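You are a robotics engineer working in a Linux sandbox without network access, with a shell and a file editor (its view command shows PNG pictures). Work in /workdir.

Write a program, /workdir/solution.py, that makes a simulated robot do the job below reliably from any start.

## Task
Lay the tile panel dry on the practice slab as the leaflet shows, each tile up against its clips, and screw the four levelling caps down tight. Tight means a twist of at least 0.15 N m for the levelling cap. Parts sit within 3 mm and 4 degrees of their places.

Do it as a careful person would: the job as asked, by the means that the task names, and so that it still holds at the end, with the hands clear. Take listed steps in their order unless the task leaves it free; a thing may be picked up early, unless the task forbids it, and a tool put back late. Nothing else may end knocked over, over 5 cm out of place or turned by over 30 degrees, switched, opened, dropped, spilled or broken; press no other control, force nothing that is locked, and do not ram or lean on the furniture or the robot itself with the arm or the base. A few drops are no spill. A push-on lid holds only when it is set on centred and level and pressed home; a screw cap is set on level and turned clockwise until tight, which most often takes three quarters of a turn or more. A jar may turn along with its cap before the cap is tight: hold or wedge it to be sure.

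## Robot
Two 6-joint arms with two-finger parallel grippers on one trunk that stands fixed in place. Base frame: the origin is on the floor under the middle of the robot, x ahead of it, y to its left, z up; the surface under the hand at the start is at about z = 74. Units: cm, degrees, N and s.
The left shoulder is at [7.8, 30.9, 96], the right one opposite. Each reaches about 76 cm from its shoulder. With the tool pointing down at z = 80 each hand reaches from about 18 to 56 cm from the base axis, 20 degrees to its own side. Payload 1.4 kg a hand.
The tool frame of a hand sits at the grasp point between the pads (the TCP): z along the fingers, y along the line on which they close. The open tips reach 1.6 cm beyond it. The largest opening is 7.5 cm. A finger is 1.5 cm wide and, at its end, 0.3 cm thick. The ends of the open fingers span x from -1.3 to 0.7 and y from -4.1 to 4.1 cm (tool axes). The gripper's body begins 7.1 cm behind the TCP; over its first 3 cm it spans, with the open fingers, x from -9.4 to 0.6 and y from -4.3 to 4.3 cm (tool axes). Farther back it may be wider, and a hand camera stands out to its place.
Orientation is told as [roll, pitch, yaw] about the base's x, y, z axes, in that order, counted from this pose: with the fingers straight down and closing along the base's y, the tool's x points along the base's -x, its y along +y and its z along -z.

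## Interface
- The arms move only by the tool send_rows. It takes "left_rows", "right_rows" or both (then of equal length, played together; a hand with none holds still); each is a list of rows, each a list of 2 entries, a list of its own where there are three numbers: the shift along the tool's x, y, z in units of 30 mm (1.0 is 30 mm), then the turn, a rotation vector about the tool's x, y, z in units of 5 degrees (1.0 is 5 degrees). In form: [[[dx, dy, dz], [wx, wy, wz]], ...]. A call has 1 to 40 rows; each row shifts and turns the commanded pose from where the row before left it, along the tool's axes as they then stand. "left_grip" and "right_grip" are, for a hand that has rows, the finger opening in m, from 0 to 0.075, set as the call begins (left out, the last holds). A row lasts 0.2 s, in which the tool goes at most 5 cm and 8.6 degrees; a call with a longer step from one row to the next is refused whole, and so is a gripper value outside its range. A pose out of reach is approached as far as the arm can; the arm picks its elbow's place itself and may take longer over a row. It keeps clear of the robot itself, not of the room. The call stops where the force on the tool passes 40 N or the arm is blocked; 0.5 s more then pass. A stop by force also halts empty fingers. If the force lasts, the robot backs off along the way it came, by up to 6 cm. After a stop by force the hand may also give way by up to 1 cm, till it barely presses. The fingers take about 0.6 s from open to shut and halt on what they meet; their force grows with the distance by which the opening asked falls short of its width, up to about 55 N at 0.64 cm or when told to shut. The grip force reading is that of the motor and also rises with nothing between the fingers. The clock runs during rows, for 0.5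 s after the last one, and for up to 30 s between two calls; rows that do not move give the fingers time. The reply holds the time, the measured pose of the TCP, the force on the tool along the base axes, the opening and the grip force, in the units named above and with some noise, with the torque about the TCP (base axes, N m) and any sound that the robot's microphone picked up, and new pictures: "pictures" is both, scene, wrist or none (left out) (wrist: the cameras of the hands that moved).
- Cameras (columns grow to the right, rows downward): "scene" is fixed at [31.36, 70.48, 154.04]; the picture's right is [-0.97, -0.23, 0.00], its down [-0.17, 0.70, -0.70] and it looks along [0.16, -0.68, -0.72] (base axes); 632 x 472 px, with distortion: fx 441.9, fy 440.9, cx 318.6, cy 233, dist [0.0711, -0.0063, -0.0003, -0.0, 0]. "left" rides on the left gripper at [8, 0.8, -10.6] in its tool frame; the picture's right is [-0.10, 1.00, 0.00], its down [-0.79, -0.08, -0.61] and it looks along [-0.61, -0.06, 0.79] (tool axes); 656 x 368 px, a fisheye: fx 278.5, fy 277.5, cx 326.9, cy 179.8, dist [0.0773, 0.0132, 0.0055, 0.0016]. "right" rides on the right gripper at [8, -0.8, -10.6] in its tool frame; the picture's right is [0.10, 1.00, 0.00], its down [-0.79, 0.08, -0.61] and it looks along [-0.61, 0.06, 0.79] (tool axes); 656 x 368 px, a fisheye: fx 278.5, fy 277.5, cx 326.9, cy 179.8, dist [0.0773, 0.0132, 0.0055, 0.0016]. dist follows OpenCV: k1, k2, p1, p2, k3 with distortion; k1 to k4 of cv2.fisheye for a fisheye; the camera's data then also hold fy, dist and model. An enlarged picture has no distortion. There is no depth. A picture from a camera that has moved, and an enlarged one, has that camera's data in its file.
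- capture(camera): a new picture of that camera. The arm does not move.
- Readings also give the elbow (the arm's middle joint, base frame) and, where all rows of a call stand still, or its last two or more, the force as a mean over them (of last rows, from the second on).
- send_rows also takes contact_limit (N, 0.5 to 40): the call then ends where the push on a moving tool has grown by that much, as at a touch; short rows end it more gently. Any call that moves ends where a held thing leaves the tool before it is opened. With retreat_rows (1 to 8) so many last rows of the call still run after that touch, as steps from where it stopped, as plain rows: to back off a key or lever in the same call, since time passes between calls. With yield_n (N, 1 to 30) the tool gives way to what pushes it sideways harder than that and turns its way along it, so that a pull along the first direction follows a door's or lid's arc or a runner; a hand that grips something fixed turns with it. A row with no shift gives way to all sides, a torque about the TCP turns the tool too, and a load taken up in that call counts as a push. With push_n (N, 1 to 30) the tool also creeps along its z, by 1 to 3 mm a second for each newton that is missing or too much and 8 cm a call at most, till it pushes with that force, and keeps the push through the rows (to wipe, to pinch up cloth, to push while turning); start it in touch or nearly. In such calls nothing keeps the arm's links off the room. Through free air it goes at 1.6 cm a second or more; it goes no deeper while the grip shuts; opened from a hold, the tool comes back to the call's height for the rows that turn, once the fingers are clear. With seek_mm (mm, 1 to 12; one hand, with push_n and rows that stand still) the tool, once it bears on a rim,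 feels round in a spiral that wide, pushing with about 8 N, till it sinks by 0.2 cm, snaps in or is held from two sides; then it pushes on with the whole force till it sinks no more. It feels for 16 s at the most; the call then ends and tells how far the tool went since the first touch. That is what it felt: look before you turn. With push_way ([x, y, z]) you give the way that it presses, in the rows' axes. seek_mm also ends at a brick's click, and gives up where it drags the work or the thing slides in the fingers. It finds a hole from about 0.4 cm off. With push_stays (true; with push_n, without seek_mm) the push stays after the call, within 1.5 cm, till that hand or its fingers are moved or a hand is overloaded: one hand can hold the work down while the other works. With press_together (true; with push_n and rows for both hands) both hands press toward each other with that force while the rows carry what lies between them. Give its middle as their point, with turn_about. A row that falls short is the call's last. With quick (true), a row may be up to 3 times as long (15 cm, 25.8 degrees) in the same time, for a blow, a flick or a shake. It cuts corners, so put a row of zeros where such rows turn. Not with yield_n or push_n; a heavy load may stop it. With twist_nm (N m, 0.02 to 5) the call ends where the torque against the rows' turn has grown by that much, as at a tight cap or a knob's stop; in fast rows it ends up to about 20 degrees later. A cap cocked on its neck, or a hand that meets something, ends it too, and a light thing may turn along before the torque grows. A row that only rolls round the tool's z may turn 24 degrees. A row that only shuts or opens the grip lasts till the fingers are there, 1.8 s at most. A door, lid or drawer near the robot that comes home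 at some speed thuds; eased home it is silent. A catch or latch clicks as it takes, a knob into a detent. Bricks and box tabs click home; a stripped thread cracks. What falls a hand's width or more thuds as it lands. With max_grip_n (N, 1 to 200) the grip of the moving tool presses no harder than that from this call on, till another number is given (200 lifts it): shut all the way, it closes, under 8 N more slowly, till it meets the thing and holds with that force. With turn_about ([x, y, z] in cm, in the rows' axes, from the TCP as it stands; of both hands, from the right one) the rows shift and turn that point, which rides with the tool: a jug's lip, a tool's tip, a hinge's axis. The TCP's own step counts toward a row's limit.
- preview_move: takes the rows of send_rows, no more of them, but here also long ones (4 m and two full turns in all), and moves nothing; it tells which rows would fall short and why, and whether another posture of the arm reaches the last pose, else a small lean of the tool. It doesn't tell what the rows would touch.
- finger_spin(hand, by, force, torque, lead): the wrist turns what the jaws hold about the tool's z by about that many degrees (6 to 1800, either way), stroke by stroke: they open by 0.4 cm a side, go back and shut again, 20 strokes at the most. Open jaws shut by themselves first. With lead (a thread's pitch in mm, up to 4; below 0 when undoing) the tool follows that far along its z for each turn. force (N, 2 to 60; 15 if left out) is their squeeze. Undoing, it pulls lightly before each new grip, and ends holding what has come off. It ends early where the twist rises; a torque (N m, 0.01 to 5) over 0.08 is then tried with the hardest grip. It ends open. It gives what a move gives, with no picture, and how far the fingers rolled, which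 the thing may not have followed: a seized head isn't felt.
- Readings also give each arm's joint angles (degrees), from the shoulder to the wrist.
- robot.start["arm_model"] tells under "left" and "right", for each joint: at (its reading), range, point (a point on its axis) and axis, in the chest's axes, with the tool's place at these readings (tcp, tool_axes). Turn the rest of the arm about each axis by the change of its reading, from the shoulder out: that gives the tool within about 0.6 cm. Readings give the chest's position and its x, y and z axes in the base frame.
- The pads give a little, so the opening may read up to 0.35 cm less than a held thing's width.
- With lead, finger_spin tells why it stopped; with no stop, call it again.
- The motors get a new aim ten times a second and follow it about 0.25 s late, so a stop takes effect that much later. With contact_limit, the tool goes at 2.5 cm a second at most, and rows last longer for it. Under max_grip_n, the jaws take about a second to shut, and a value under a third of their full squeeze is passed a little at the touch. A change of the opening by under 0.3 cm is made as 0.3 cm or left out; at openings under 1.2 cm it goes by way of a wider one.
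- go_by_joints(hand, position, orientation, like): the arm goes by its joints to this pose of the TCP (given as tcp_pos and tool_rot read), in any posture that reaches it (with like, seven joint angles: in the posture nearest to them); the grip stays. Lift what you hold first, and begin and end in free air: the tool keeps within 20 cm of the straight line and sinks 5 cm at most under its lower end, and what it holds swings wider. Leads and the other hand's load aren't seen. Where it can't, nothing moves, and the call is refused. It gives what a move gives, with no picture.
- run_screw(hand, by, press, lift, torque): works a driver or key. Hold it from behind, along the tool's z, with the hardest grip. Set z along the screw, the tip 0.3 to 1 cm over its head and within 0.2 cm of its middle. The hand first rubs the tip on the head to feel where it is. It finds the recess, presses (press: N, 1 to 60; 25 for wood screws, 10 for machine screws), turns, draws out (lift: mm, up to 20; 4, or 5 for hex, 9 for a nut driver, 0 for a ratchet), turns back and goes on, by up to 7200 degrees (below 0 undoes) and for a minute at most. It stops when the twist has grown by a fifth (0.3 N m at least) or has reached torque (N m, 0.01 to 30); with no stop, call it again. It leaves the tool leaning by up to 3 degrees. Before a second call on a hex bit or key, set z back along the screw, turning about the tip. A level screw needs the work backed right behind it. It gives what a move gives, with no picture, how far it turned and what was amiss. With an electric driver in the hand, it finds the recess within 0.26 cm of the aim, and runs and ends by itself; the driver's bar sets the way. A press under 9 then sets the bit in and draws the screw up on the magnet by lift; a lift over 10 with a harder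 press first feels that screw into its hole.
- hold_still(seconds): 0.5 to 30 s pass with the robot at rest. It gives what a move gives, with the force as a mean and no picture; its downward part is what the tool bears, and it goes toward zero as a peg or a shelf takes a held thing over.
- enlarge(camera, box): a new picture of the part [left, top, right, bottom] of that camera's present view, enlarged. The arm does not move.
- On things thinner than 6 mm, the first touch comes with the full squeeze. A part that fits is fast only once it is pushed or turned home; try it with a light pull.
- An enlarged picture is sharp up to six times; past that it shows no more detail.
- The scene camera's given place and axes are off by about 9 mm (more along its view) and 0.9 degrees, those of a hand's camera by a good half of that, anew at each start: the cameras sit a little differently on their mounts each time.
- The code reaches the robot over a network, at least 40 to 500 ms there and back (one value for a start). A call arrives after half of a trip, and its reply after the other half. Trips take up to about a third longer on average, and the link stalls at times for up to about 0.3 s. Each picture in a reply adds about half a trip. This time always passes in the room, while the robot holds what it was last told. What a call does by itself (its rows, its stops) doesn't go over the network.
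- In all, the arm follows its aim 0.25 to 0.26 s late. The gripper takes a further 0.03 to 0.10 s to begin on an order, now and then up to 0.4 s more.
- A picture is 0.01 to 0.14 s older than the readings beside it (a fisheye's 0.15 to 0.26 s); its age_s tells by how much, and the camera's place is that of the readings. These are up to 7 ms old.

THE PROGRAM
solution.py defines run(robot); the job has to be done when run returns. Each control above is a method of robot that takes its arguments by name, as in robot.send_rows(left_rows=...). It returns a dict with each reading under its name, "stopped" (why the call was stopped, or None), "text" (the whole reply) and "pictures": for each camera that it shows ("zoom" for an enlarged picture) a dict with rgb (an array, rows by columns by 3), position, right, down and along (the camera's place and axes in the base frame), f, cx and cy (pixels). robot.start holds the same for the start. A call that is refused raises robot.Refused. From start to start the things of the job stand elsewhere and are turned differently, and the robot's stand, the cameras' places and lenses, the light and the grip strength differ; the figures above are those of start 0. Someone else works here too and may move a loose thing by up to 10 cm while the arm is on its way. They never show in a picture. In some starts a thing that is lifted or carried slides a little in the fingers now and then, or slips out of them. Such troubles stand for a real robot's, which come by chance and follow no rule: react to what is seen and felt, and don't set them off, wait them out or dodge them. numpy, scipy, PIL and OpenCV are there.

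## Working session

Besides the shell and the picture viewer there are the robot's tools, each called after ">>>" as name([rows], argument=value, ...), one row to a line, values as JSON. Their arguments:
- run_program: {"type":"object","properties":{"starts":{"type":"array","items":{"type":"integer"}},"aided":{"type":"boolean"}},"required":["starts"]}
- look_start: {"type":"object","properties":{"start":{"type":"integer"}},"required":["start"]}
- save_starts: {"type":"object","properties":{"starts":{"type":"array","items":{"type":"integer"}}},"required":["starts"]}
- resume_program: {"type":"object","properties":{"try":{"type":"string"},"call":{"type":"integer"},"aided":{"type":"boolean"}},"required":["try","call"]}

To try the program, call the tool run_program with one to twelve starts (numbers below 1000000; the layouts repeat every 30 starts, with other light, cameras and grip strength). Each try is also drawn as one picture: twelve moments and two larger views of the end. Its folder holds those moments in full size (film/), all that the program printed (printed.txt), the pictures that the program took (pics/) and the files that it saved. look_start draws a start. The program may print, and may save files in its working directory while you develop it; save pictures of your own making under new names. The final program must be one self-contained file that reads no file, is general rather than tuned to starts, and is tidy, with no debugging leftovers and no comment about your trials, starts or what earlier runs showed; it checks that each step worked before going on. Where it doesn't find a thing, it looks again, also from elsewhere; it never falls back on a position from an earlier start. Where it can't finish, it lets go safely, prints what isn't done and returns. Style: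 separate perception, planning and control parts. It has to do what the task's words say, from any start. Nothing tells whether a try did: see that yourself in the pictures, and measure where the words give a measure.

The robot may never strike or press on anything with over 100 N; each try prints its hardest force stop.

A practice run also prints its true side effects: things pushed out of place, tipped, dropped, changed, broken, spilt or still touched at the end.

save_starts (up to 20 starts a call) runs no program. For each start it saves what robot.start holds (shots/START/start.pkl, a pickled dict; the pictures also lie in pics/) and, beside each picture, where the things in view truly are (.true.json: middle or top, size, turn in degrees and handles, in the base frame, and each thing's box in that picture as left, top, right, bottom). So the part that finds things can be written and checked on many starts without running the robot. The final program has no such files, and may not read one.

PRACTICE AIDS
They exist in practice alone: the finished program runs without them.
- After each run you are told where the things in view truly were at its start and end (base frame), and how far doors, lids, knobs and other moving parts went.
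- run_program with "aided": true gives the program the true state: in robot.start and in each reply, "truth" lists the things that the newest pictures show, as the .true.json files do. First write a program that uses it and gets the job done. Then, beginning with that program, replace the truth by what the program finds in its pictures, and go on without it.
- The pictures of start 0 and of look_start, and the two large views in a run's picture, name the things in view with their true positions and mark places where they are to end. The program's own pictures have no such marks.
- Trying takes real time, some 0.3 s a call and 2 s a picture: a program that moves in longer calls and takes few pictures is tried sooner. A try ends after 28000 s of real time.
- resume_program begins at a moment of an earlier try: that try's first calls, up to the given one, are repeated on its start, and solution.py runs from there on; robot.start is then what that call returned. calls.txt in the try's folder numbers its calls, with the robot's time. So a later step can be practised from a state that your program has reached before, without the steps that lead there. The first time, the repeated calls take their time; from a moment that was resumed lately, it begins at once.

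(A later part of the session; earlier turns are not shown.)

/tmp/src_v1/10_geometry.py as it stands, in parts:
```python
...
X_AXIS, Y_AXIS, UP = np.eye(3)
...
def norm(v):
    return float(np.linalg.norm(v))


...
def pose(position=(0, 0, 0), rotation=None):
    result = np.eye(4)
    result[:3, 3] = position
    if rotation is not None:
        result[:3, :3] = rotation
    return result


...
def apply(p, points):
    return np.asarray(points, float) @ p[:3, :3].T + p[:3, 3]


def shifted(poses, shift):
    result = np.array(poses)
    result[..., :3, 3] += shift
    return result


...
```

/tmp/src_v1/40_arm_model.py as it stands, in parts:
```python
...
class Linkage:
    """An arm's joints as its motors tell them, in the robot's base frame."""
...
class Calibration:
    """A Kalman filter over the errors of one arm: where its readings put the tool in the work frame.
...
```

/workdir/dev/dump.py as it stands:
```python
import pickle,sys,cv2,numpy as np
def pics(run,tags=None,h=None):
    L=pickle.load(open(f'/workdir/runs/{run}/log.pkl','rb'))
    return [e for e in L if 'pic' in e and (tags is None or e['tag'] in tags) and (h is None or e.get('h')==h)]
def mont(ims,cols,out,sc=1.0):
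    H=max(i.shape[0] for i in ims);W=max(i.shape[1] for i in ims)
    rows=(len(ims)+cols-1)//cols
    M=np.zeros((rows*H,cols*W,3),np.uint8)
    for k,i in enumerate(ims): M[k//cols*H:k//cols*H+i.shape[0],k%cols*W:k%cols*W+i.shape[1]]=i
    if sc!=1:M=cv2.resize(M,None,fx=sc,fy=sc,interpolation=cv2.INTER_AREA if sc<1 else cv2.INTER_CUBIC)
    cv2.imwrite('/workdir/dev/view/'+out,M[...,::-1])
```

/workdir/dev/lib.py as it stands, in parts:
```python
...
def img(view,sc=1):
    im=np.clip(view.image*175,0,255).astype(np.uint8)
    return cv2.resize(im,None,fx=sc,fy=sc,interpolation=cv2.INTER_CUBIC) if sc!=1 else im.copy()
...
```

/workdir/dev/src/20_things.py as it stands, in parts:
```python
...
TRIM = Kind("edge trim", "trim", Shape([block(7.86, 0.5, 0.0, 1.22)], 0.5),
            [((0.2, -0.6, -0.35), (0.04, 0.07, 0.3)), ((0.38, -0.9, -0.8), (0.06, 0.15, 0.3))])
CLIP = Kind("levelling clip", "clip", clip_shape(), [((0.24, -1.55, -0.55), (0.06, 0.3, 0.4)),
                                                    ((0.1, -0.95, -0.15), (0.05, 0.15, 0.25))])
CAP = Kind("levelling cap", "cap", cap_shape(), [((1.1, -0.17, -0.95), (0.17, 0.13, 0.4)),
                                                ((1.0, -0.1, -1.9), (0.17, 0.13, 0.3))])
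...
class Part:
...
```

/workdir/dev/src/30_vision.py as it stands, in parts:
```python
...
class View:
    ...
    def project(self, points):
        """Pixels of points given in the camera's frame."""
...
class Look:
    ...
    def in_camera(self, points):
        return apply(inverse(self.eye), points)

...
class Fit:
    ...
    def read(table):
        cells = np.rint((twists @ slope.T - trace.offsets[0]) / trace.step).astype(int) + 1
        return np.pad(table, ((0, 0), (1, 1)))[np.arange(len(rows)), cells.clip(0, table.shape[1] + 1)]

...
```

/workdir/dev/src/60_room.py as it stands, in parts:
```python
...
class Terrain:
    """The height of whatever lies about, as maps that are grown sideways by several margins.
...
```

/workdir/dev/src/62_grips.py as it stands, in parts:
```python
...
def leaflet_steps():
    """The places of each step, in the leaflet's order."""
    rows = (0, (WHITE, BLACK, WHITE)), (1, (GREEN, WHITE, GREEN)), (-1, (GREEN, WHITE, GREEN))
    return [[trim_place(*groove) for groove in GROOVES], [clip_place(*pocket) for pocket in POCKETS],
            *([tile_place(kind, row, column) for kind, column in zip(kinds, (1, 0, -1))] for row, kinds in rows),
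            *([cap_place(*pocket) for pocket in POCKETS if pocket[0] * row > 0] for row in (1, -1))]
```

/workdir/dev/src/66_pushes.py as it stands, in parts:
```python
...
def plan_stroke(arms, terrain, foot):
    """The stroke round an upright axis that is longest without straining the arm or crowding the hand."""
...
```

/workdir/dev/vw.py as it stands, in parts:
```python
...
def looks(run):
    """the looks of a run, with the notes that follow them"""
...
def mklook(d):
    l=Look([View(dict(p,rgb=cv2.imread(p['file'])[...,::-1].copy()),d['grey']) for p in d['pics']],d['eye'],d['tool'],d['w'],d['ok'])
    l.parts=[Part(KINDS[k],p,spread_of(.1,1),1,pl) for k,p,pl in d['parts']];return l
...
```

```bash
cd /workdir/dev; sed -n 28,140p ../runs/012_start0/printed.txt | cut -c1-130; for s in 2 24; do echo == $s; sed -n 1,62p ../runs/012_start$s/printed.txt | cut -c1-150| grep -v "level 0.9\|hover"; done
```

```text
   level -0.2 rise -0.18 [-0.04  0.03 -0.2   0.31  0.08 -0.02]
   slide [ 0.8  0.  -1.2] miss [-0.05  0.04 -0.34] [ 0.2   0.13 -0.01]
   slide [ 0.8  0.  -1.2] miss [ 0.1   0.07 -0.16] [-0.01  0.12 -0.13]
   slide [ 0.8  0.8 -1.2] miss [ 0.48  0.36 -0.05] [ 0.62 -0.61  0.6 ]
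   #93 grip 0.96 0.61 [-0.03  0.01 -0.01 -0.2  -0.35  0.04] True
  #93 put True [-0.7 16.1  2. ] yaw-0 t26 r1 0.0 [1. 1. 0.]
   hover [-0.02  0.15 -0.08  0.57 -0.23  0.  ]
   level 0.9 rise 0.15 [-0.   -0.02  0.13  0.04 -0.09 -0.02]
   level -0.2 rise -0.11 [-0.06 -0.01 -0.12  0.05  0.01 -0.02]
   slide [ 0.8  0.  -1.2] miss [ 0.1   0.08 -0.3 ] [-0.1  0.1  0. ]
   slide [ 0.8  0.  -1.2] miss [ 0.34  0.12 -0.29] [-0.1  -0.25  0.12]
   slide [ 0.8  0.8 -1.2] miss [ 0.5   0.15 -0.2 ] [-0.19 -0.65  0.52]
   #103 grip 0.96 0.61 [-0.    0.   -0.   -0.13 -0.16  0.03] True
  #103 put True [-0.7 16.1  2. ] yaw-0 t26 r1 0.0 [1. 1. 0.]
   hover [-0.14 -0.08 -0.08  0.27 -0.25 -0.03]
   level 0.9 rise 0.50 [ 0.27 -0.08  0.43 -0.08 -0.47  0.02]
   level -0.2 rise -0.01 [ 0.03  0.03 -0.02 -0.09 -0.05  0.06]
   slide [ 0.8  0.  -1.2] miss [-0.05  0.01 -0.27] [-0.18  0.11 -0.05]
   slide [ 0.8  0.  -1.2] miss [ 0.27  0.04 -0.27] [-0.1  -0.35  0.1 ]
   slide [ 0.8  0.8 -1.2] miss [ 0.4  -0.07 -0.15] [-0.62 -0.54  0.28]
   #113 grip 0.96 0.61 [-0.02  0.    0.01 -0.06 -0.14 -0.03] True
  #113 put True [-0.7 16.1  2. ] yaw-0 t26 r1 0.0 [1. 1. 0.]
   hover [-0.07  0.02 -0.02  0.18 -0.24  0.03]
   level 0.9 rise 0.22 [ 0.03 -0.06  0.2  -0.09 -0.19 -0.07]
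   level -0.2 rise -0.00 [-0.08 -0.03 -0.03 -0.09 -0.2  -0.06]
   slide [ 0.8  0.  -1.2] miss [ 0.    0.08 -0.26] [-0.01  0.01 -0.04]
   slide [ 0.8  0.  -1.2] miss [ 0.16  0.07 -0.21] [-0.12 -0.05 -0.16]
   slide [ 0.8  0.8 -1.2] miss [ 0.24 -0.   -0.18] [-0.57 -0.24  0.15]
   slide [ 0.8  0.8 -1.2] miss [ 0.34  0.21 -0.16] [-0.83 -0.44  0.1 ]
   #121 grip 0.91 0.61 [ 0.01  0.03 -0.03 -0.28  0.74  0.19] True
   seen [ 0.2  -0.05 -0.09 -0.57  0.34 -0.35]
   #127 inspect None True 0.9 [ 0.02 -0.05 -0.21 -1.2   1.88 -0.33] sd [0.25 0.03 0.19 2.1  1.08 0.12] None
   #130 inspect -80 True 0.9 [-0.21 -0.42 -0.83 -1.07  0.43 -0.54] sd [0.02 0.05 0.06 2.71 0.38 0.15] False
#133 the edge trim at y = 16: left [-4.1 16.   1.3] yaw-0 t9 r-1 cost 17.1
   at 1 [ 0.06  0.05  0.28 -0.03 -0.24  0.07]
   width 0.9 1.0
   #140 grip 0.92 0.37 [-0.35 -0.16 -0.    2.96  0.83  0.03] True
   #143 grip 0.92 0.36 [-0.01  0.   -0.01  0.03 -0.1  -0.06] True
  #143 put True [-4.4 16.1  2. ] yaw1 t11 r-0 0.0 [1. 1. 0.]
   hover [-0.16  0.08  0.04  0.3   0.09  0.1 ]
   level 0.9 rise 0.22 [-0.06  0.06  0.18  0.15 -0.34  0.09]
   level -0.2 rise 0.41 [ 0.28 -0.    0.31 -0.02 -0.75  0.11]
   slide [ 0.8  0.  -1.2] miss [ 0.19  0.22 -0.22] [ 0.14 -0.29  0.17]
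   slide [ 0.8  0.  -1.2] miss [ 0.3   0.3  -0.05] [ 0.11 -0.4   0.36]
   slide [ 0.8  0.8 -1.2] miss [0.53 0.61 0.07] [ 0.79 -1.03  0.77]
   #153 grip 0.92 0.36 [-0.   -0.   -0.    0.09 -0.04 -0.07] True
  #153 put True [-4.4 16.1  2. ] yaw0 t11 r0 0.0 [1. 1. 0.]
   hover [-0.22  0.06  0.06 -0.21 -0.02  0.06]
   level 0.9 rise 0.64 [ 0.34 -0.02  0.51 -0.21 -0.94  0.07]
   #159 grip 0.92 0.36 [ 0.    0.    0.01  0.03  0.05 -0.02] True
  #159 put True [-4.4 16.1  2. ] yaw0 t11 r0 0.0 [1. 1. 0.]
   hover [ 0.18  0.08  0.22  0.01 -0.54  0.04]
   level 0.9 rise 0.31 [ 0.04 -0.02  0.23 -0.07 -0.63 -0.08]
   level -0.2 rise 0.35 [ 0.24 -0.11  0.24 -0.11 -0.76 -0.13]
   slide [ 0.8  0.  -1.2] miss [ 0.06  0.2  -0.38] [0.1  0.06 0.17]
   slide [ 0.8  0.  -1.2] miss [ 0.46  0.17 -0.11] [ 0.14 -0.79  0.24]
   #168 grip 0.92 0.36 [ 0.   -0.    0.    0.04  0.04 -0.01] True
  #168 put True [-4.4 16.1  2. ] yaw0 t11 r0 0.0 [1. 1. 0.]
   hover [-0.18  0.12 -0.08  0.06  0.06  0.28]
   level 0.9 rise 0.72 [ 0.48 -0.06  0.58 -0.14 -1.01  0.02]
   #174 grip 0.92 0.36 [-0.   -0.   -0.    0.04  0.01 -0.  ] True
  #174 put True [-4.4 16.1  2. ] yaw0 t11 r0 0.0 [1. 1. 0.]
   hover [-0.08  0.03  0.   -0.13 -0.49 -0.03]
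   level 0.9 rise 0.16 [ 0.22 -0.1   0.08 -0.34 -0.54 -0.07]
   level -0.2 rise -0.07 [ 0.02  0.05 -0.12 -0.   -0.34 -0.01]
   slide [ 0.8  0.  -1.2] miss [ 0.22  0.3  -0.31] [ 0.38 -0.21  0.14]
   slide [ 0.8  0.  -1.2] miss [ 0.26  0.43 -0.05] [ 0.35 -0.27  0.42]
   slide [ 0.8  0.8 -1.2] miss [0.53 0.66 0.03] [ 0.91 -0.9   0.51]
   #184 grip 0.92 0.36 [-0.    0.   -0.   -0.02 -0.06 -0.  ] True
  #184 put True [-4.4 16.1  2. ] yaw0 t11 r0 0.0 [1. 1. 0.]
   hover [-0.05  0.07  0.09  0.02 -0.2   0.27]
   level 0.9 rise 0.23 [ 0.09 -0.03  0.17 -0.17 -0.45 -0.07]
   level -0.2 rise 0.04 [ 0.08  0.02 -0.04  0.07 -0.59 -0.16]
   slide [ 0.8  0.  -1.2] miss [ 0.18  0.33 -0.39] [ 0.52 -0.12  0.09]
   slide [ 0.8  0.  -1.2] miss [ 0.26  0.38 -0.07] [ 0.5  -0.23  0.24]
   slide [ 0.8  0.8 -1.2] miss [ 0.49  0.54 -0.01] [ 0.75 -0.78  0.56]
   #194 grip 0.92 0.36 [ 0.    0.    0.   -0.01  0.02 -0.02] True
  #194 put True [-4.4 16.1  2. ] yaw0 t11 r0 0.0 [1. 1. 0.]
   hover [-0.04  0.17  0.24  0.12 -0.07  0.19]
   level 0.9 rise 0.03 [-0.12  0.14  0.02  0.12 -0.05  0.12]
   level -0.2 rise 0.33 [ 0.37 -0.02  0.21 -0.16 -0.85  0.08]
   slide [ 0.8  0.  -1.2] miss [ 0.23  0.16 -0.21] [-0.02 -0.4   0.13]
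   slide [ 0.8  0.  -1.2] miss [ 0.31  0.34 -0.1 ] [ 0.23 -0.25  0.24]
   slide [ 0.8  0.8 -1.2] miss [0.65 0.87 0.  ] [ 0.57 -0.81  0.93]
   #204 grip 0.92 0.36 [ 0.01 -0.    0.01  0.05  0.14  0.02] True
  #204 put True [-4.4 16.1  2. ] yaw0 t11 r0 0.0 [1. 1. 0.]
   hover [-0.15  0.12 -0.19  0.1   0.18 -0.08]
   level 0.9 rise 0.12 [ 0.05  0.04  0.09 -0.1  -0.27  0.06]
   level -0.2 rise -0.02 [ 0.02 -0.01 -0.05 -0.15 -0.24  0.03]
   slide [ 0.8  0.  -1.2] miss [ 0.09  0.2  -0.27] [-0.1  -0.19  0.16]
   slide [ 0.8  0.  -1.2] miss [ 0.34  0.38 -0.06] [ 0.19 -0.33  0.33]
   slide [ 0.8  0.8 -1.2] miss [0.57 0.67 0.04] [ 0.83 -0.93  0.73]
   #214 grip 0.88 0.36 [-0.01  0.   -0.01 -0.06 -0.12 -0.03] True
  #214 put True [-4.4 16.1  2. ] yaw0 t11 r0 0.0 [1. 1. 0.]
   hover [ 0.11  0.1   0.19  0.05 -0.26  0.22]
   level 0.9 rise 0.22 [-0.07  0.08  0.15 -0.13 -0.47 -0.07]
   level -0.2 rise 0.17 [ 0.14  0.    0.08 -0.18 -0.58 -0.04]
   slide [ 0.8  0.  -1.2] miss [ 0.04  0.23 -0.26] [-0.03 -0.15  0.05]
   slide [ 0.8  0.  -1.2] miss [ 0.27  0.41 -0.05] [ 0.36 -0.28  0.31]
   slide [ 0.8  0.8 -1.2] miss [0.68 0.71 0.08] [ 1.17 -1.14  0.37]
   #224 grip 0.92 0.36 [-0.   -0.   -0.   -0.01  0.    0.01] True
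  #224 put True [-4.4 16.1  2. ] yaw0 t11 r0 0.0 [1. 1. 0.]
   hover [-0.03  0.07  0.12  0.04 -0.11 -0.12]
   level 0.9 rise 0.27 [ 0.01  0.01  0.22 -0.12 -0.32 -0.02]
   level -0.2 rise -0.11 [-0.06  0.03 -0.14 -0.13 -0.24  0.12]
   slide [ 0.8  0.  -1.2] miss [ 0.09  0.24 -0.3 ] [ 0.01 -0.03  0.06]
   slide [ 0.8  0.  -1.2] miss [ 0.25  0.39 -0.09] [ 0.28 -0.17  0.3 ]
   slide [ 0.8  0.8 -1.2] miss [0.51 0.67 0.01] [ 0.91 -0.77  0.69]
   #234 grip 0.92 0.36 [ 0.01  0.    0.    0.02  0.06 -0.02] True
  #234 put True [-4.4 16.1  2. ] yaw0 t11 r0 0.0 [1. 1. 0.]
   hover [-0.03  0.25  0.02  0.31 -0.03  0.15]
   level 0.9 rise 0.13 [ 0.01  0.16  0.1   0.24 -0.2   0.08]
   level -0.2 rise -0.15 [-0.05  0.16 -0.16  0.27 -0.02  0.06]
== 2
#45 the edge trim at y = 16: right [  3.2 -28.2   1. ] yaw-75 t46 r0 cost 1.2
   at 0 [ 0.07 -0.01  0.18  0.2  -0.83 -0.24]
   width 0.86 1.0
   #50 grip 0.95 0.67 [-0.15 -0.01 -0.03  0.15 -0.6  -0.17] False
   #53 grip 0.95 0.67 [ 0.04 -0.01 -0.    0.25 -0.15 -0.01] True
  #53 put True [-0.6 15.9  1.8] yaw0 t45 r3 0.1 [ 1. -1.  0.]
   level -0.2 rise 0.14 [ 0.02  0.03  0.11  0.25 -0.18 -0.14]
   slide [ 0.8 -0.  -1.2] miss [ 0.09 -0.26 -0.1 ] [-0.17  0.31 -0.23]
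   slide [ 0.8 -0.  -1.2] miss [ 0.17 -0.27 -0.  ] [-0.28  0.07 -0.36]
   slide [ 0.8 -0.8 -1.2] miss [ 0.21 -0.07 -0.03] [ 0.47 -0.13 -0.3 ]
   slide [ 0.8 -0.8 -1.2] miss [ 0.31 -0.34 -0.06] [ 0.24  0.02 -0.33]
   #61 grip 0.97 0.67 [ 0.02 -0.01 -0.04  0.17 -0.51  0.01] True
   seen [ 0.07 -0.04  0.02  0.21 -0.47 -0.2 ]
   #67 inspect None True 0.86 [-0.    0.05 -0.21  1.04  0.09  0.07] sd [0.25 0.03 0.15 2.28 0.99 0.16] None
   #70 inspect -80 True 0.93 [0.09 0.   0.04 1.16 0.02 0.05] sd [0.02 0.02 0.03 0.93 0.13 0.11] True
#73 the edge trim at y = -16: right [  9.4 -31.3   1.2] yaw90 t9 r-22 cost 2.6
   at 0 [-0.03 -0.04 -0.    0.09  0.34 -0.08]
   width 0.9 1.0
   #78 grip 0.81 0.53 [ 0.03 -0.    0.05 -0.35  0.22 -0.28] False
   #81 grip 1.00 0.53 [ 0.01 -0.    0.02 -0.08 -0.11 -0.04] True
  #81 put True [ -0.2 -16.1   2. ] yaw-0 t10 r3 0.0 [ 1. -1.  0.]
   level -0.2 rise 0.23 [ 0.09  0.1   0.19  0.17 -0.25  0.12]
   slide [ 0.8 -0.  -1.2] miss [0.24 0.05 0.17] [-0.08 -0.22 -0.  ]
   slide [ 0.8 -0.  -1.2] miss [0.22 0.01 0.24] [-0.07 -0.13  0.11]
   slide [ 0.8 -0.8 -1.2] miss [ 0.33 -0.06  0.26] [-0.11 -0.4   0.36]
   slide [ 0.8 -0.8 -1.2] miss [ 0.3  -0.31  0.14] [ 0.46 -0.59 -0.14]
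   #89 grip 1.00 0.53 [ 0.05 -0.    0.02  0.08  0.67  0.11] True
   seen [ 0.08 -0.11  0.14  0.47  0.25 -0.02]
   #95 inspect None True 0.98 [ 0.17  0.03 -0.14  2.5  -1.19 -0.04] sd [0.17 0.02 0.14 1.81 0.79 0.1 ] None
   #98 inspect -80 True 0.86 [ 0.05  0.03  0.12  1.48 -0.26 -0.05] sd [0.02 0.01 0.05 0.98 0.29 0.1 ] True
#101 the clip at x = 3, y = 5: right [ -5.5 -39.8   2. ] yaw-90 t30 r-0 cost 0.5
   at 0 [ 0.07 -0.12  0.09  0.   -0.34 -0.13]
   width 1.28 1.46
   #106 grip 0.79 0.69 [-0.01  0.01 -0.07 -0.15 -0.67 -0.23] False
   #109 grip 0.81 0.69 [-0.01 -0.   -0.01  0.06  0.61  0.02] True
  #109 put True [2.1 4.9 2.8] yaw0 t36 r6 0.0 [-1. -1.  0.]
   level -0.2 rise 0.08 [-0.03 -0.17  0.07  0.01 -0.02 -0.09]
   slide [-0.8 -0.8 -1.2] miss [-0.05 -0.11 -0.02] [ 0.18 -0.36  0.04]
   #114 grip 0.82 0.68 [-0.03  0.    0.04  0.03  0.15  0.03] True
   seen [-0.02 -0.    0.01  0.41 -0.24  0.11]
   #120 inspect None True 0.9 [-0.06 -0.01  0.01 -0.1  -0.92  0.15] sd [0.01 0.01 0.02 0.33 0.39 0.32] True
#123 the clip at x = 3, y = -5: right [ -3.  -28.3   2. ] yaw0 t30 r0 cost 0.3
   at 0 [-0.11 -0.03 -0.14  0.11  0.28  0.05]
   width 0.22 0.29
   #128 grip 0.86 0.66 [ 0.   -0.    0.01 -0.15 -0.39 -0.22] True
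   #131 grip 0.90 0.64 [-0.    0.    0.01  0.07  0.14 -0.09] True
  #131 put True [ 2.4 -5.9  2.8] yaw89 t36 r-6 0.0 [-1. -1.  0.]
   level -0.2 rise 0.02 [-0.29 -0.2   0.01 -0.14  0.28  0.05]
   slide [-0.8 -0.8 -1.2] miss [-0.07 -0.16 -0.04] [ 0.28 -0.42  0.24]
   #136 grip 0.90 0.64 [-0.03 -0.    0.05 -0.06  0.28  0.01] True
   seen [-0.07 -0.02 -0.    0.12 -0.44  0.35]
   #142 inspect None True 0.89 [-0.07 -0.02 -0.13 -0.18 -0.    0.24] sd [0.01 0.02 0.03 2.35 0.33 0.27] None
   #145 inspect -80 True 0.81 [-0.06 -0.02 -0.13  0.1   0.    0.21] sd [0.01 0.01 0.04 0.94 0.37 0.24] True
#148 the clip at x = -3, y = 5: right [ -2.7 -21.1   2.1] yaw-96 t20 r0 cost 0.1
== 24
#45 the edge trim at y = 16: right [  8.4 -34.5   1. ] yaw-80 t46 r0 cost 2.2
   at 1 [-0.07 -0.08  0.03 -0.14  0.2   0.05]
   width 0.87 1.0
   #51 grip 0.88 0.53 [-0.15  0.03 -0.07 -0.23 -0.94 -0.01] False
   #54 grip 0.80 0.53 [-0.   -0.01  0.01  0.07 -0.02  0.22] True
  #54 put True [-4.5 15.9  1.7] yaw0 t45 r3 0.6 [ 1. -1.  0.]
   level -0.2 rise 0.16 [-0.05  0.01  0.15 -0.19 -0.02  0.01]
   slide [ 0.8 -0.  -1.2] miss [ 0.13 -0.19 -0.05] [-0.18  0.11 -0.18]
   slide [ 0.8 -0.  -1.2] miss [ 0.22 -0.26 -0.09] [-0.54  0.03 -0.28]
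   slide [ 0.8 -0.8 -1.2] miss [ 0.21 -0.01 -0.03] [ 0.38 -0.04 -0.16]
   slide [ 0.8 -0.8 -1.2] miss [ 0.42 -0.26  0.04] [ 0.48 -0.09 -0.36]
   #65 grip 0.93 0.53 [-0.06 -0.01 -0.02  0.06 -0.71  0.03] True
  #65 put True [-4.5 15.9  1.7] yaw0 t44 r3 0.6 [ 1. -1.  0.]
   level -0.2 rise 0.11 [-0.08 -0.16  0.09 -0.45  0.11  0.02]
   slide [ 0.8 -0.  -1.2] miss [ 0.22 -0.24  0.05] [-0.19  0.07 -0.19]
   slide [ 0.8 -0.  -1.2] miss [ 0.31 -0.34  0.01] [-0.47  0.13 -0.2 ]
   slide [ 0.8 -0.8 -1.2] miss [ 0.43 -0.15 -0.  ] [ 0.5  -0.33 -0.34]
   #75 grip 0.96 0.53 [-0.01 -0.01 -0.    0.1  -0.22  0.06] True
  #75 put True [-4.5 15.9  1.7] yaw0 t44 r3 0.7 [ 1. -1.  0.]
   level -0.2 rise 0.07 [-0.05 -0.13  0.04 -0.12  0.2   0.01]
   slide [ 0.8 -0.  -1.2] miss [ 0.19 -0.21 -0.01] [-0.05  0.13 -0.16]
   slide [ 0.8 -0.  -1.2] miss [ 0.22 -0.3   0.13] [-0.22  0.6  -0.11]
   slide [ 0.8 -0.8 -1.2] miss [ 0.37 -0.22  0.2 ] [ 0.4   0.01 -0.3 ]
   #85 grip 0.96 0.53 [-0.04  0.   -0.01 -0.05 -0.43  0.01] True
  #85 put True [-4.5 15.9  1.7] yaw0 t44 r3 0.7 [ 1. -1.  0.]
   level -0.2 rise 0.19 [-0.01 -0.09  0.18 -0.09  0.1  -0.17]
   slide [ 0.8 -0.  -1.2] miss [ 0.04 -0.24  0.08] [-0.22  0.18 -0.12]
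   slide [ 0.8 -0.  -1.2] miss [ 0.23 -0.34  0.32] [-0.21  0.6  -0.27]
   slide [ 0.8 -0.8 -1.2] miss [ 0.41 -0.29  0.24] [ 0.07 -0.2  -0.04]
   #95 grip 0.96 0.53 [-0.01 -0.01 -0.    0.03 -0.12 -0.01] True
  #95 put True [-4.6 15.9  1.7] yaw0 t44 r3 0.9 [ 1. -1.  0.]
   level -0.2 rise 0.26 [-0.07  0.06  0.24  0.24 -0.12 -0.01]
   slide [ 0.8 -0.  -1.2] miss [ 0.21 -0.25 -0.  ] [-0.07  0.05 -0.09]
   slide [ 0.8 -0.  -1.2] miss [ 0.24 -0.34  0.22] [-0.28  0.69 -0.19]
   slide [ 0.8 -0.8 -1.2] miss [ 0.37 -0.27  0.26] [ 0.03  0.09 -0.05]
   #105 grip 0.74 0.53 [-0.02  0.   -0.02  0.04  0.09 -0.05] True
  #105 put False [ -7.4 -13.5   2. ] yaw0 t44 r-0 2.0 [0. 0. 0.]
   level -0.2 rise 0.19 [ 0.12  0.    0.16  0.04 -0.2  -0.2 ]
   #109 grip 0.88 0.54 [-0.02 -0.01  0.   -0.04 -0.62  0.1 ] True
   seen [ 0.18 -0.06  0.16  0.21 -0.93 -0.39]
#117 the edge trim at y = 16: left [ -3.1 -13.6   2.3] yaw-0 t20 r-0 cost 0.1
   at 1 [ 0.09 -0.1   0.07 -0.36 -0.13 -0.12]
   width 0.87 1.0
   #123 grip 0.84 0.61 [ 0.01 -0.06  0.09  1.4  -0.76 -0.75] True
   #126 grip 0.94 0.61 [-0.03 -0.01  0.11  0.86 -1.54 -0.32] True
  #126 put True [-0.2 16.1  2.1] yaw-0 t18 r-1 0.0 [1. 1. 0.]
   level -0.2 rise 0.10 [ 0.12  0.09  0.04  0.23 -0.48  0.1 ]
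   slide [ 0.8  0.  -1.2] miss [0.24 0.16 0.1 ] [ 0.46 -0.33  0.06]
```

```bash
cd /workdir/dev; cat > t31.py <<'E'
exec(open('/workdir/dev/lib.py').read())
class A:
    def __init__(s,side,xy):
        s.hand='left' if side>0 else 'right';s.calibration=Calibration(Linkage(side,(0,0,96)),np.eye(4));s.calibration.base=pose((-xy[0],-xy[1],-76.2))
steps=leaflet_steps();caps=[p for st in steps for p in st if p.kind is CAP]
for xy in [(55,-2),(55,9),(55,4),(55,-6),(50,-12),(45,4),(50,0),(45,-1),(47,-12)]:
    arms=[A(1,xy),A(-1,xy)];parts=[Part(p.kind,p.pose) for st in steps for p in st if p.kind not in(CAP,CLIP)];o=[]
    H={p:1.25 for p in caps};left=list(caps)
    while left:
        S={p:plan_stroke(arms,Terrain(parts+[Part(CAP,shifted(q.pose,UP*H[q])) for q in caps if q is not p]),p.pose[:3,3]) for p in left}
        if len(left)==4:print('  all',[s and round(s.cost,1) for s in S.values()])
        p=min(left,key=lambda p:S[p].cost if S[p] else 99);s=S[p];left.remove(p);H[p]=0
        o.append(s and f'{p.pose[:2,3].round()} {s.arm.hand[0]} {s.angle} t{np.degrees(np.arcsin(-s.tools[0][2,0])):.0f} o{s.opening:.1f} c{s.cost:.1f}')
    print(xy,o)
E
python3 t31.py
```

```text
  all [np.float64(2.7), np.float64(2.3), np.float64(1.6), np.float64(1.4)]
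(55, -2) ['[-3. -5.] r 150 t31 o3.7 c1.4', '[-3.  5.] l 140 t38 o3.7 c1.6', '[ 3. -5.] r 110 t38 o3.7 c1.9', '[3. 5.] l 110 t46 o3.7 c2.1']
  all [np.float64(2.0), np.float64(3.0), np.float64(1.0), np.float64(1.6)]
(55, 9) ['[-3.  5.] l 180 t10 o3.7 c1.0', '[-3. -5.] l 130 t38 o3.7 c1.6', '[3. 5.] l 130 t38 o3.7 c1.7', '[ 3. -5.] l 90 t38 o3.7 c2.2']
  all [np.float64(2.2), np.float64(2.9), np.float64(1.3), np.float64(1.7)]
(55, 4) ['[-3.  5.] l 150 t24 o3.7 c1.3', '[-3. -5.] r 130 t46 o3.7 c1.7', '[3. 5.] l 120 t46 o3.7 c1.8', '[ 3. -5.] r 100 t46 o3.7 c2.1']
  all [np.float64(3.1), np.float64(2.1), np.float64(1.7), np.float64(1.1)]
(55, -6) ['[-3. -5.] r 180 t10 o3.7 c1.1', '[ 3. -5.] r 120 t38 o3.7 c1.7', '[-3.  5.] r 130 t46 o3.7 c1.7', '[3. 5.] l 90 t46 o3.7 c2.3']
  all [np.float64(1.5), np.float64(1.0), np.float64(1.0), np.float64(1.0)]
(50, -12) ['[ 3. -5.] r 180 t10 o3.7 c1.0', '[-3. -5.] r 180 t-0 o3.7 c0.9', '[-3.  5.] r 180 t10 o3.7 c1.0', '[3. 5.] r 130 t24 o3.7 c1.5']
  all [np.float64(1.0), np.float64(1.3), np.float64(1.0), np.float64(1.0)]
(45, 4) ['[3. 5.] l 180 t10 o3.7 c1.0', '[-3.  5.] l 180 t-0 o3.7 c0.9', '[-3. -5.] l 180 t10 o3.7 c1.0', '[ 3. -5.] r 150 t24 o3.7 c1.3']
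  all [np.float64(1.7), np.float64(1.7), np.float64(1.0), np.float64(1.0)]
(50, 0) ['[-3.  5.] l 180 t10 o3.7 c1.0', '[-3. -5.] r 180 t10 o3.7 c1.0', '[3. 5.] l 140 t38 o3.7 c1.5', '[ 3. -5.] r 140 t38 o3.7 c1.5']
  all [np.float64(1.0), np.float64(1.0), np.float64(1.0), np.float64(1.0)]
(45, -1) ['[3. 5.] l 180 t10 o3.7 c1.0', '[-3.  5.] l 180 t-0 o3.7 c0.9', '[ 3. -5.] r 180 t10 o3.7 c1.0', '[-3. -5.] r 180 t-0 o3.7 c0.9']
  all [np.float64(1.0), np.float64(0.9), np.float64(1.0), np.float64(1.0)]
(47, -12) ['[ 3. -5.] r 180 t-0 o3.7 c0.9', '[-3. -5.] r 180 t-0 o3.7 c0.9', '[3. 5.] r 180 t10 o3.7 c1.0', '[-3.  5.] r 180 t-0 o3.7 c0.9']
```

```bash
cd /workdir/dev; cat vw.py; python3 vw.py 012_start0 z 50 70 73 121 140 143
```

```text
exec(open('/workdir/dev/lib.py').read())
KINDS={k.name:k for k in STOCK}
def looks(run):
    """the looks of a run, with the notes that follow them"""
    R=records(run);o=[];pics=[]
    for e in R:
        if e[0]=='note':
            n=e[1]
            if n.get('tag')=='look':o.append(dict(n,n=e[2],pics=pics[-n['nv']:],notes=[]))
            elif o and e[2]==o[-1]['n']:o[-1]['notes'].append(n)
        elif e[0] not in('refused','start'):pics+=list(e[2]['pictures'].values())
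    return o
def mklook(d):
    l=Look([View(dict(p,rgb=cv2.imread(p['file'])[...,::-1].copy()),d['grey']) for p in d['pics']],d['eye'],d['tool'],d['w'],d['ok'])
    l.parts=[Part(KINDS[k],p,spread_of(.1,1),1,pl) for k,p,pl in d['parts']];return l
def show(run,ns,out,view=-1,cols=3,sc=.6,dots=True):
    L=looks(run);ims=[]
    for n in ns:
        d=min(L,key=lambda d:abs(d['n']-n));l=mklook(d);v=l.views[view];im=img(v)
        for t in d['notes']:
            if 'pose' in t and dots:drawres(im,KINDS[t['kind']],t['pose'],l,v,[p for p in l.parts if norm(p.pose[:3,3]-t['pose'][:3,3])>1.5])
        im=im[::-1,::-1].copy();cv2.putText(im,str(d['n']),(5,25),0,.9,(255,255,0),2);ims.append(im)
    mont(ims,cols,out,sc)
if __name__=='__main__':show(sys.argv[1],list(map(int,sys.argv[3:])),'a.png',-1 if 'z' in sys.argv[2] else 0,3 if 'z' in sys.argv[2] else 2,.66 if 'z' in sys.argv[2] else 1,'n' not in sys.argv[2])
```

View /workdir/dev/view/a.png

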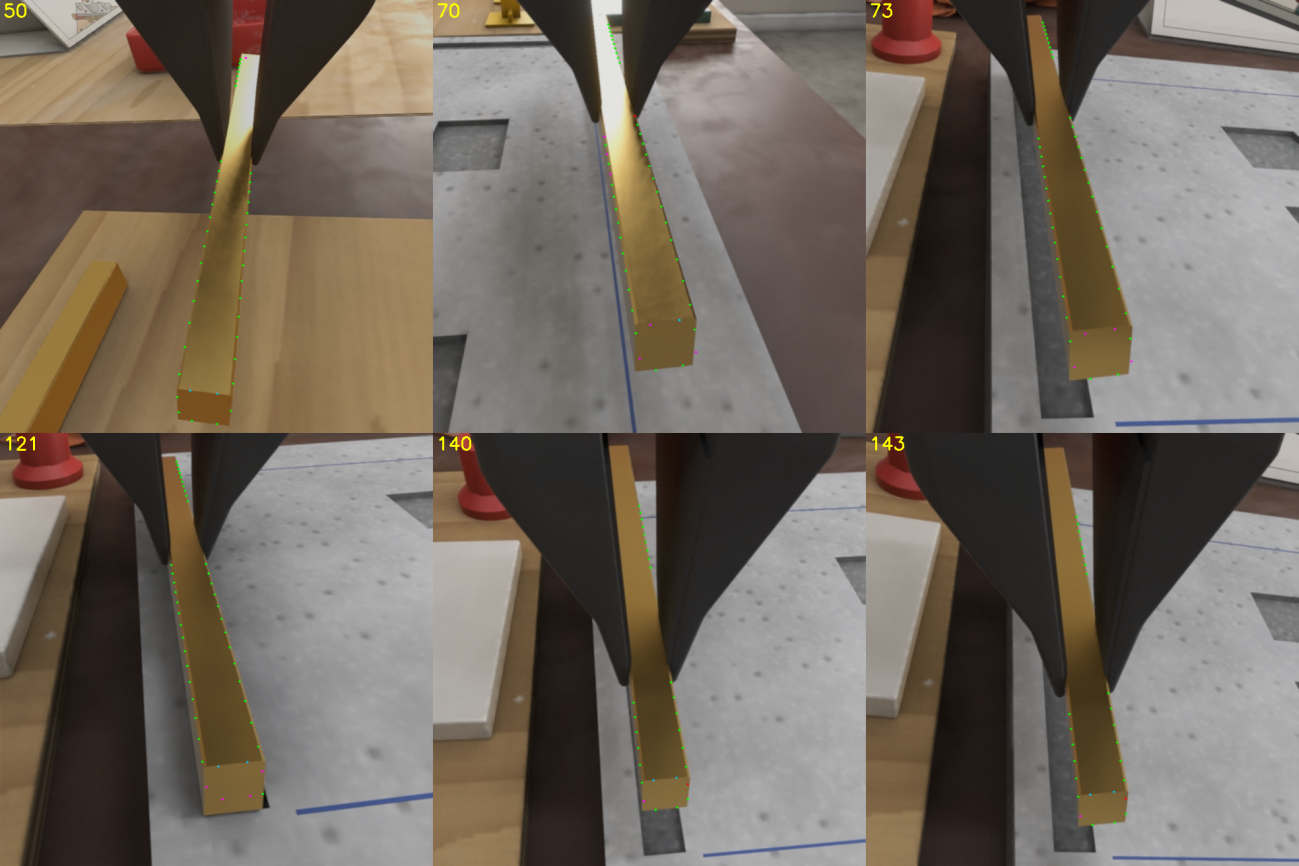

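```bash
cd /workdir/dev; cat > t32.py <<'E'
exec(open('/workdir/dev/vw.py').read().split("if __name__")[0])
def wire(im,kind,P,l,v,col,sc):
    for a,b,_,_ in kind.shape.solids[0].edges:
        p=v.project(l.in_camera(apply(P,np.linspace(a,b,30))))
        cv2.polylines(im,[np.int32(((p+.5)*sc-.5)*8)],False,col,1,cv2.LINE_AA,3)
ims=[]
for run,n in [('012_start0',70),('012_start0',140),('012_start24',123),('012_start24',126),('012_start2',50),('012_start2',53)]:
    d=min(looks(run),key=lambda d:abs(d['n']-n));l=mklook(d);v=l.views[-1];t=[t for t in d['notes'] if t['tag']=='grip'][0]
    im=img(v,2);wire(im,TRIM,t['guess'],l,v,(255,0,0),2);wire(im,TRIM,t['pose'],l,v,(0,255,255),2)
    ends=apply(t['guess'],[(7.85,0,.6),(-7.85,0,.6)]);e=min(ends,key=lambda e:norm(e-l.eye[:3,3]));c=np.clip(v.project(l.in_camera(e))*2,200,np.array(im.shape[1::-1])-200).astype(int)
    ims.append(im[c[1]-200:c[1]+200,c[0]-200:c[0]+200][::-1,::-1].copy())
mont(ims,3,'a.png',1)
E
python3 t32.py
```

```text
(no output)
```

View /workdir/dev/view/a.png

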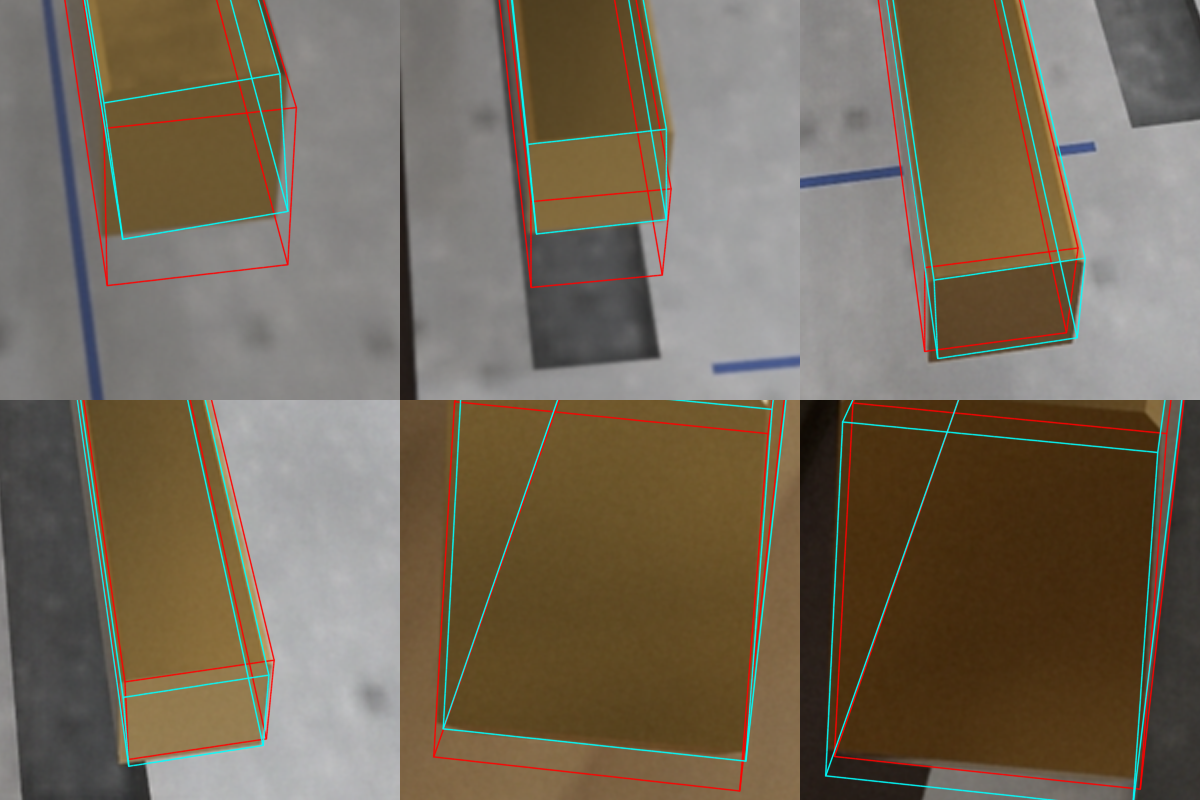

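```bash
cd /workdir/dev; cat > t33.py <<'E'
exec(open('/workdir/dev/vw.py').read().split("if __name__")[0])
ims=[]
for run,n in [('012_start2',50),('012_start2',53),('012_start2',61),('012_start24',51),('012_start24',54),('012_start24',65)]:
    d=min(looks(run),key=lambda d:abs(d['n']-n));l=mklook(d);v=l.views[-1];t=[t for t in d['notes'] if t['tag']=='grip'][0]
    im=cv2.imread(d['pics'][-1]['file'])[...,::-1];im=(255*(im/255)**.6).astype(np.uint8)
    ends=apply(t['guess'],[(7.85,0,.6),(-7.85,0,.6)]);e=min(ends,key=lambda e:norm(e-l.eye[:3,3]));c=np.clip(v.project(l.in_camera(e)),140,np.array(im.shape[1::-1])-140).astype(int)
    ims.append(cv2.resize(im[c[1]-140:c[1]+140,c[0]-140:c[0]+140][::-1,::-1].copy(),None,fx=1.5,fy=1.5,interpolation=cv2.INTER_CUBIC))
mont(ims,3,'a.png',1)
E
python3 t33.py; cat truth.py | head -40; ls ../shots | head -40 | tr '\n' ' '; python3 - <<'E'
import json,glob
for f in glob.glob('/workdir/shots/6/pics/*scene*.true.json'):
    for t in (lambda j:j['things'] if isinstance(j,dict) else j)(json.load(open(f))):
        if 'trim' in t['name']:print(t)
E
```

```text
import json
KN={'black brick tile':BLACK,'white brick tile':WHITE,'green brick tile':GREEN,'levelling clip':CLIP,'edge trim':TRIM,'levelling cap':CAP}
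def things(s):return json.load(open(glob.glob(f'/workdir/shots/{s%30}/pics/*scene.true.json')[0]))['things']
def slab_at(s):
    c=[t for t in things(s) if 'cap' in t['name']][0]['centre'];return np.array([c[0]-12,c[1]-41,76.2])
def true_parts(s):
    S=slab_at(s);o=[]
    for t in things(s):
        k=KN[t['name']];h={'tile':1.0,'clip':3.2,'trim':1.3,'cap':3.4}[k.sort]
        p=Part(k,flat_pose(np.array(t['centre'])-S-UP*h/2,t['yaw']+90));p.tilt=t['tilt'];p.t=t;o.append(p)
    return o
0 1 10 11 12 13 14 15 16 17 18 19 2 20 21 22 23 24 25 26 27 28 29 3 4 5 6 7 8 9 {'name': 'edge trim', 'centre': [61.5, -28.0, 75.9], 'size': [1.0, 15.7, 1.3], 'yaw': 0.0, 'tilt': 0, 'foot_top_z': [75.2, 76.5], 'box': [420, 290, 470, 356]}
{'name': 'edge trim', 'centre': [62.0, -44.2, 74.5], 'size': [1.0, 15.7, 1.3], 'yaw': 90.0, 'tilt': 90, 'foot_top_z': [74.0, 75.0], 'box': [459, 368, 529, 415]}
```

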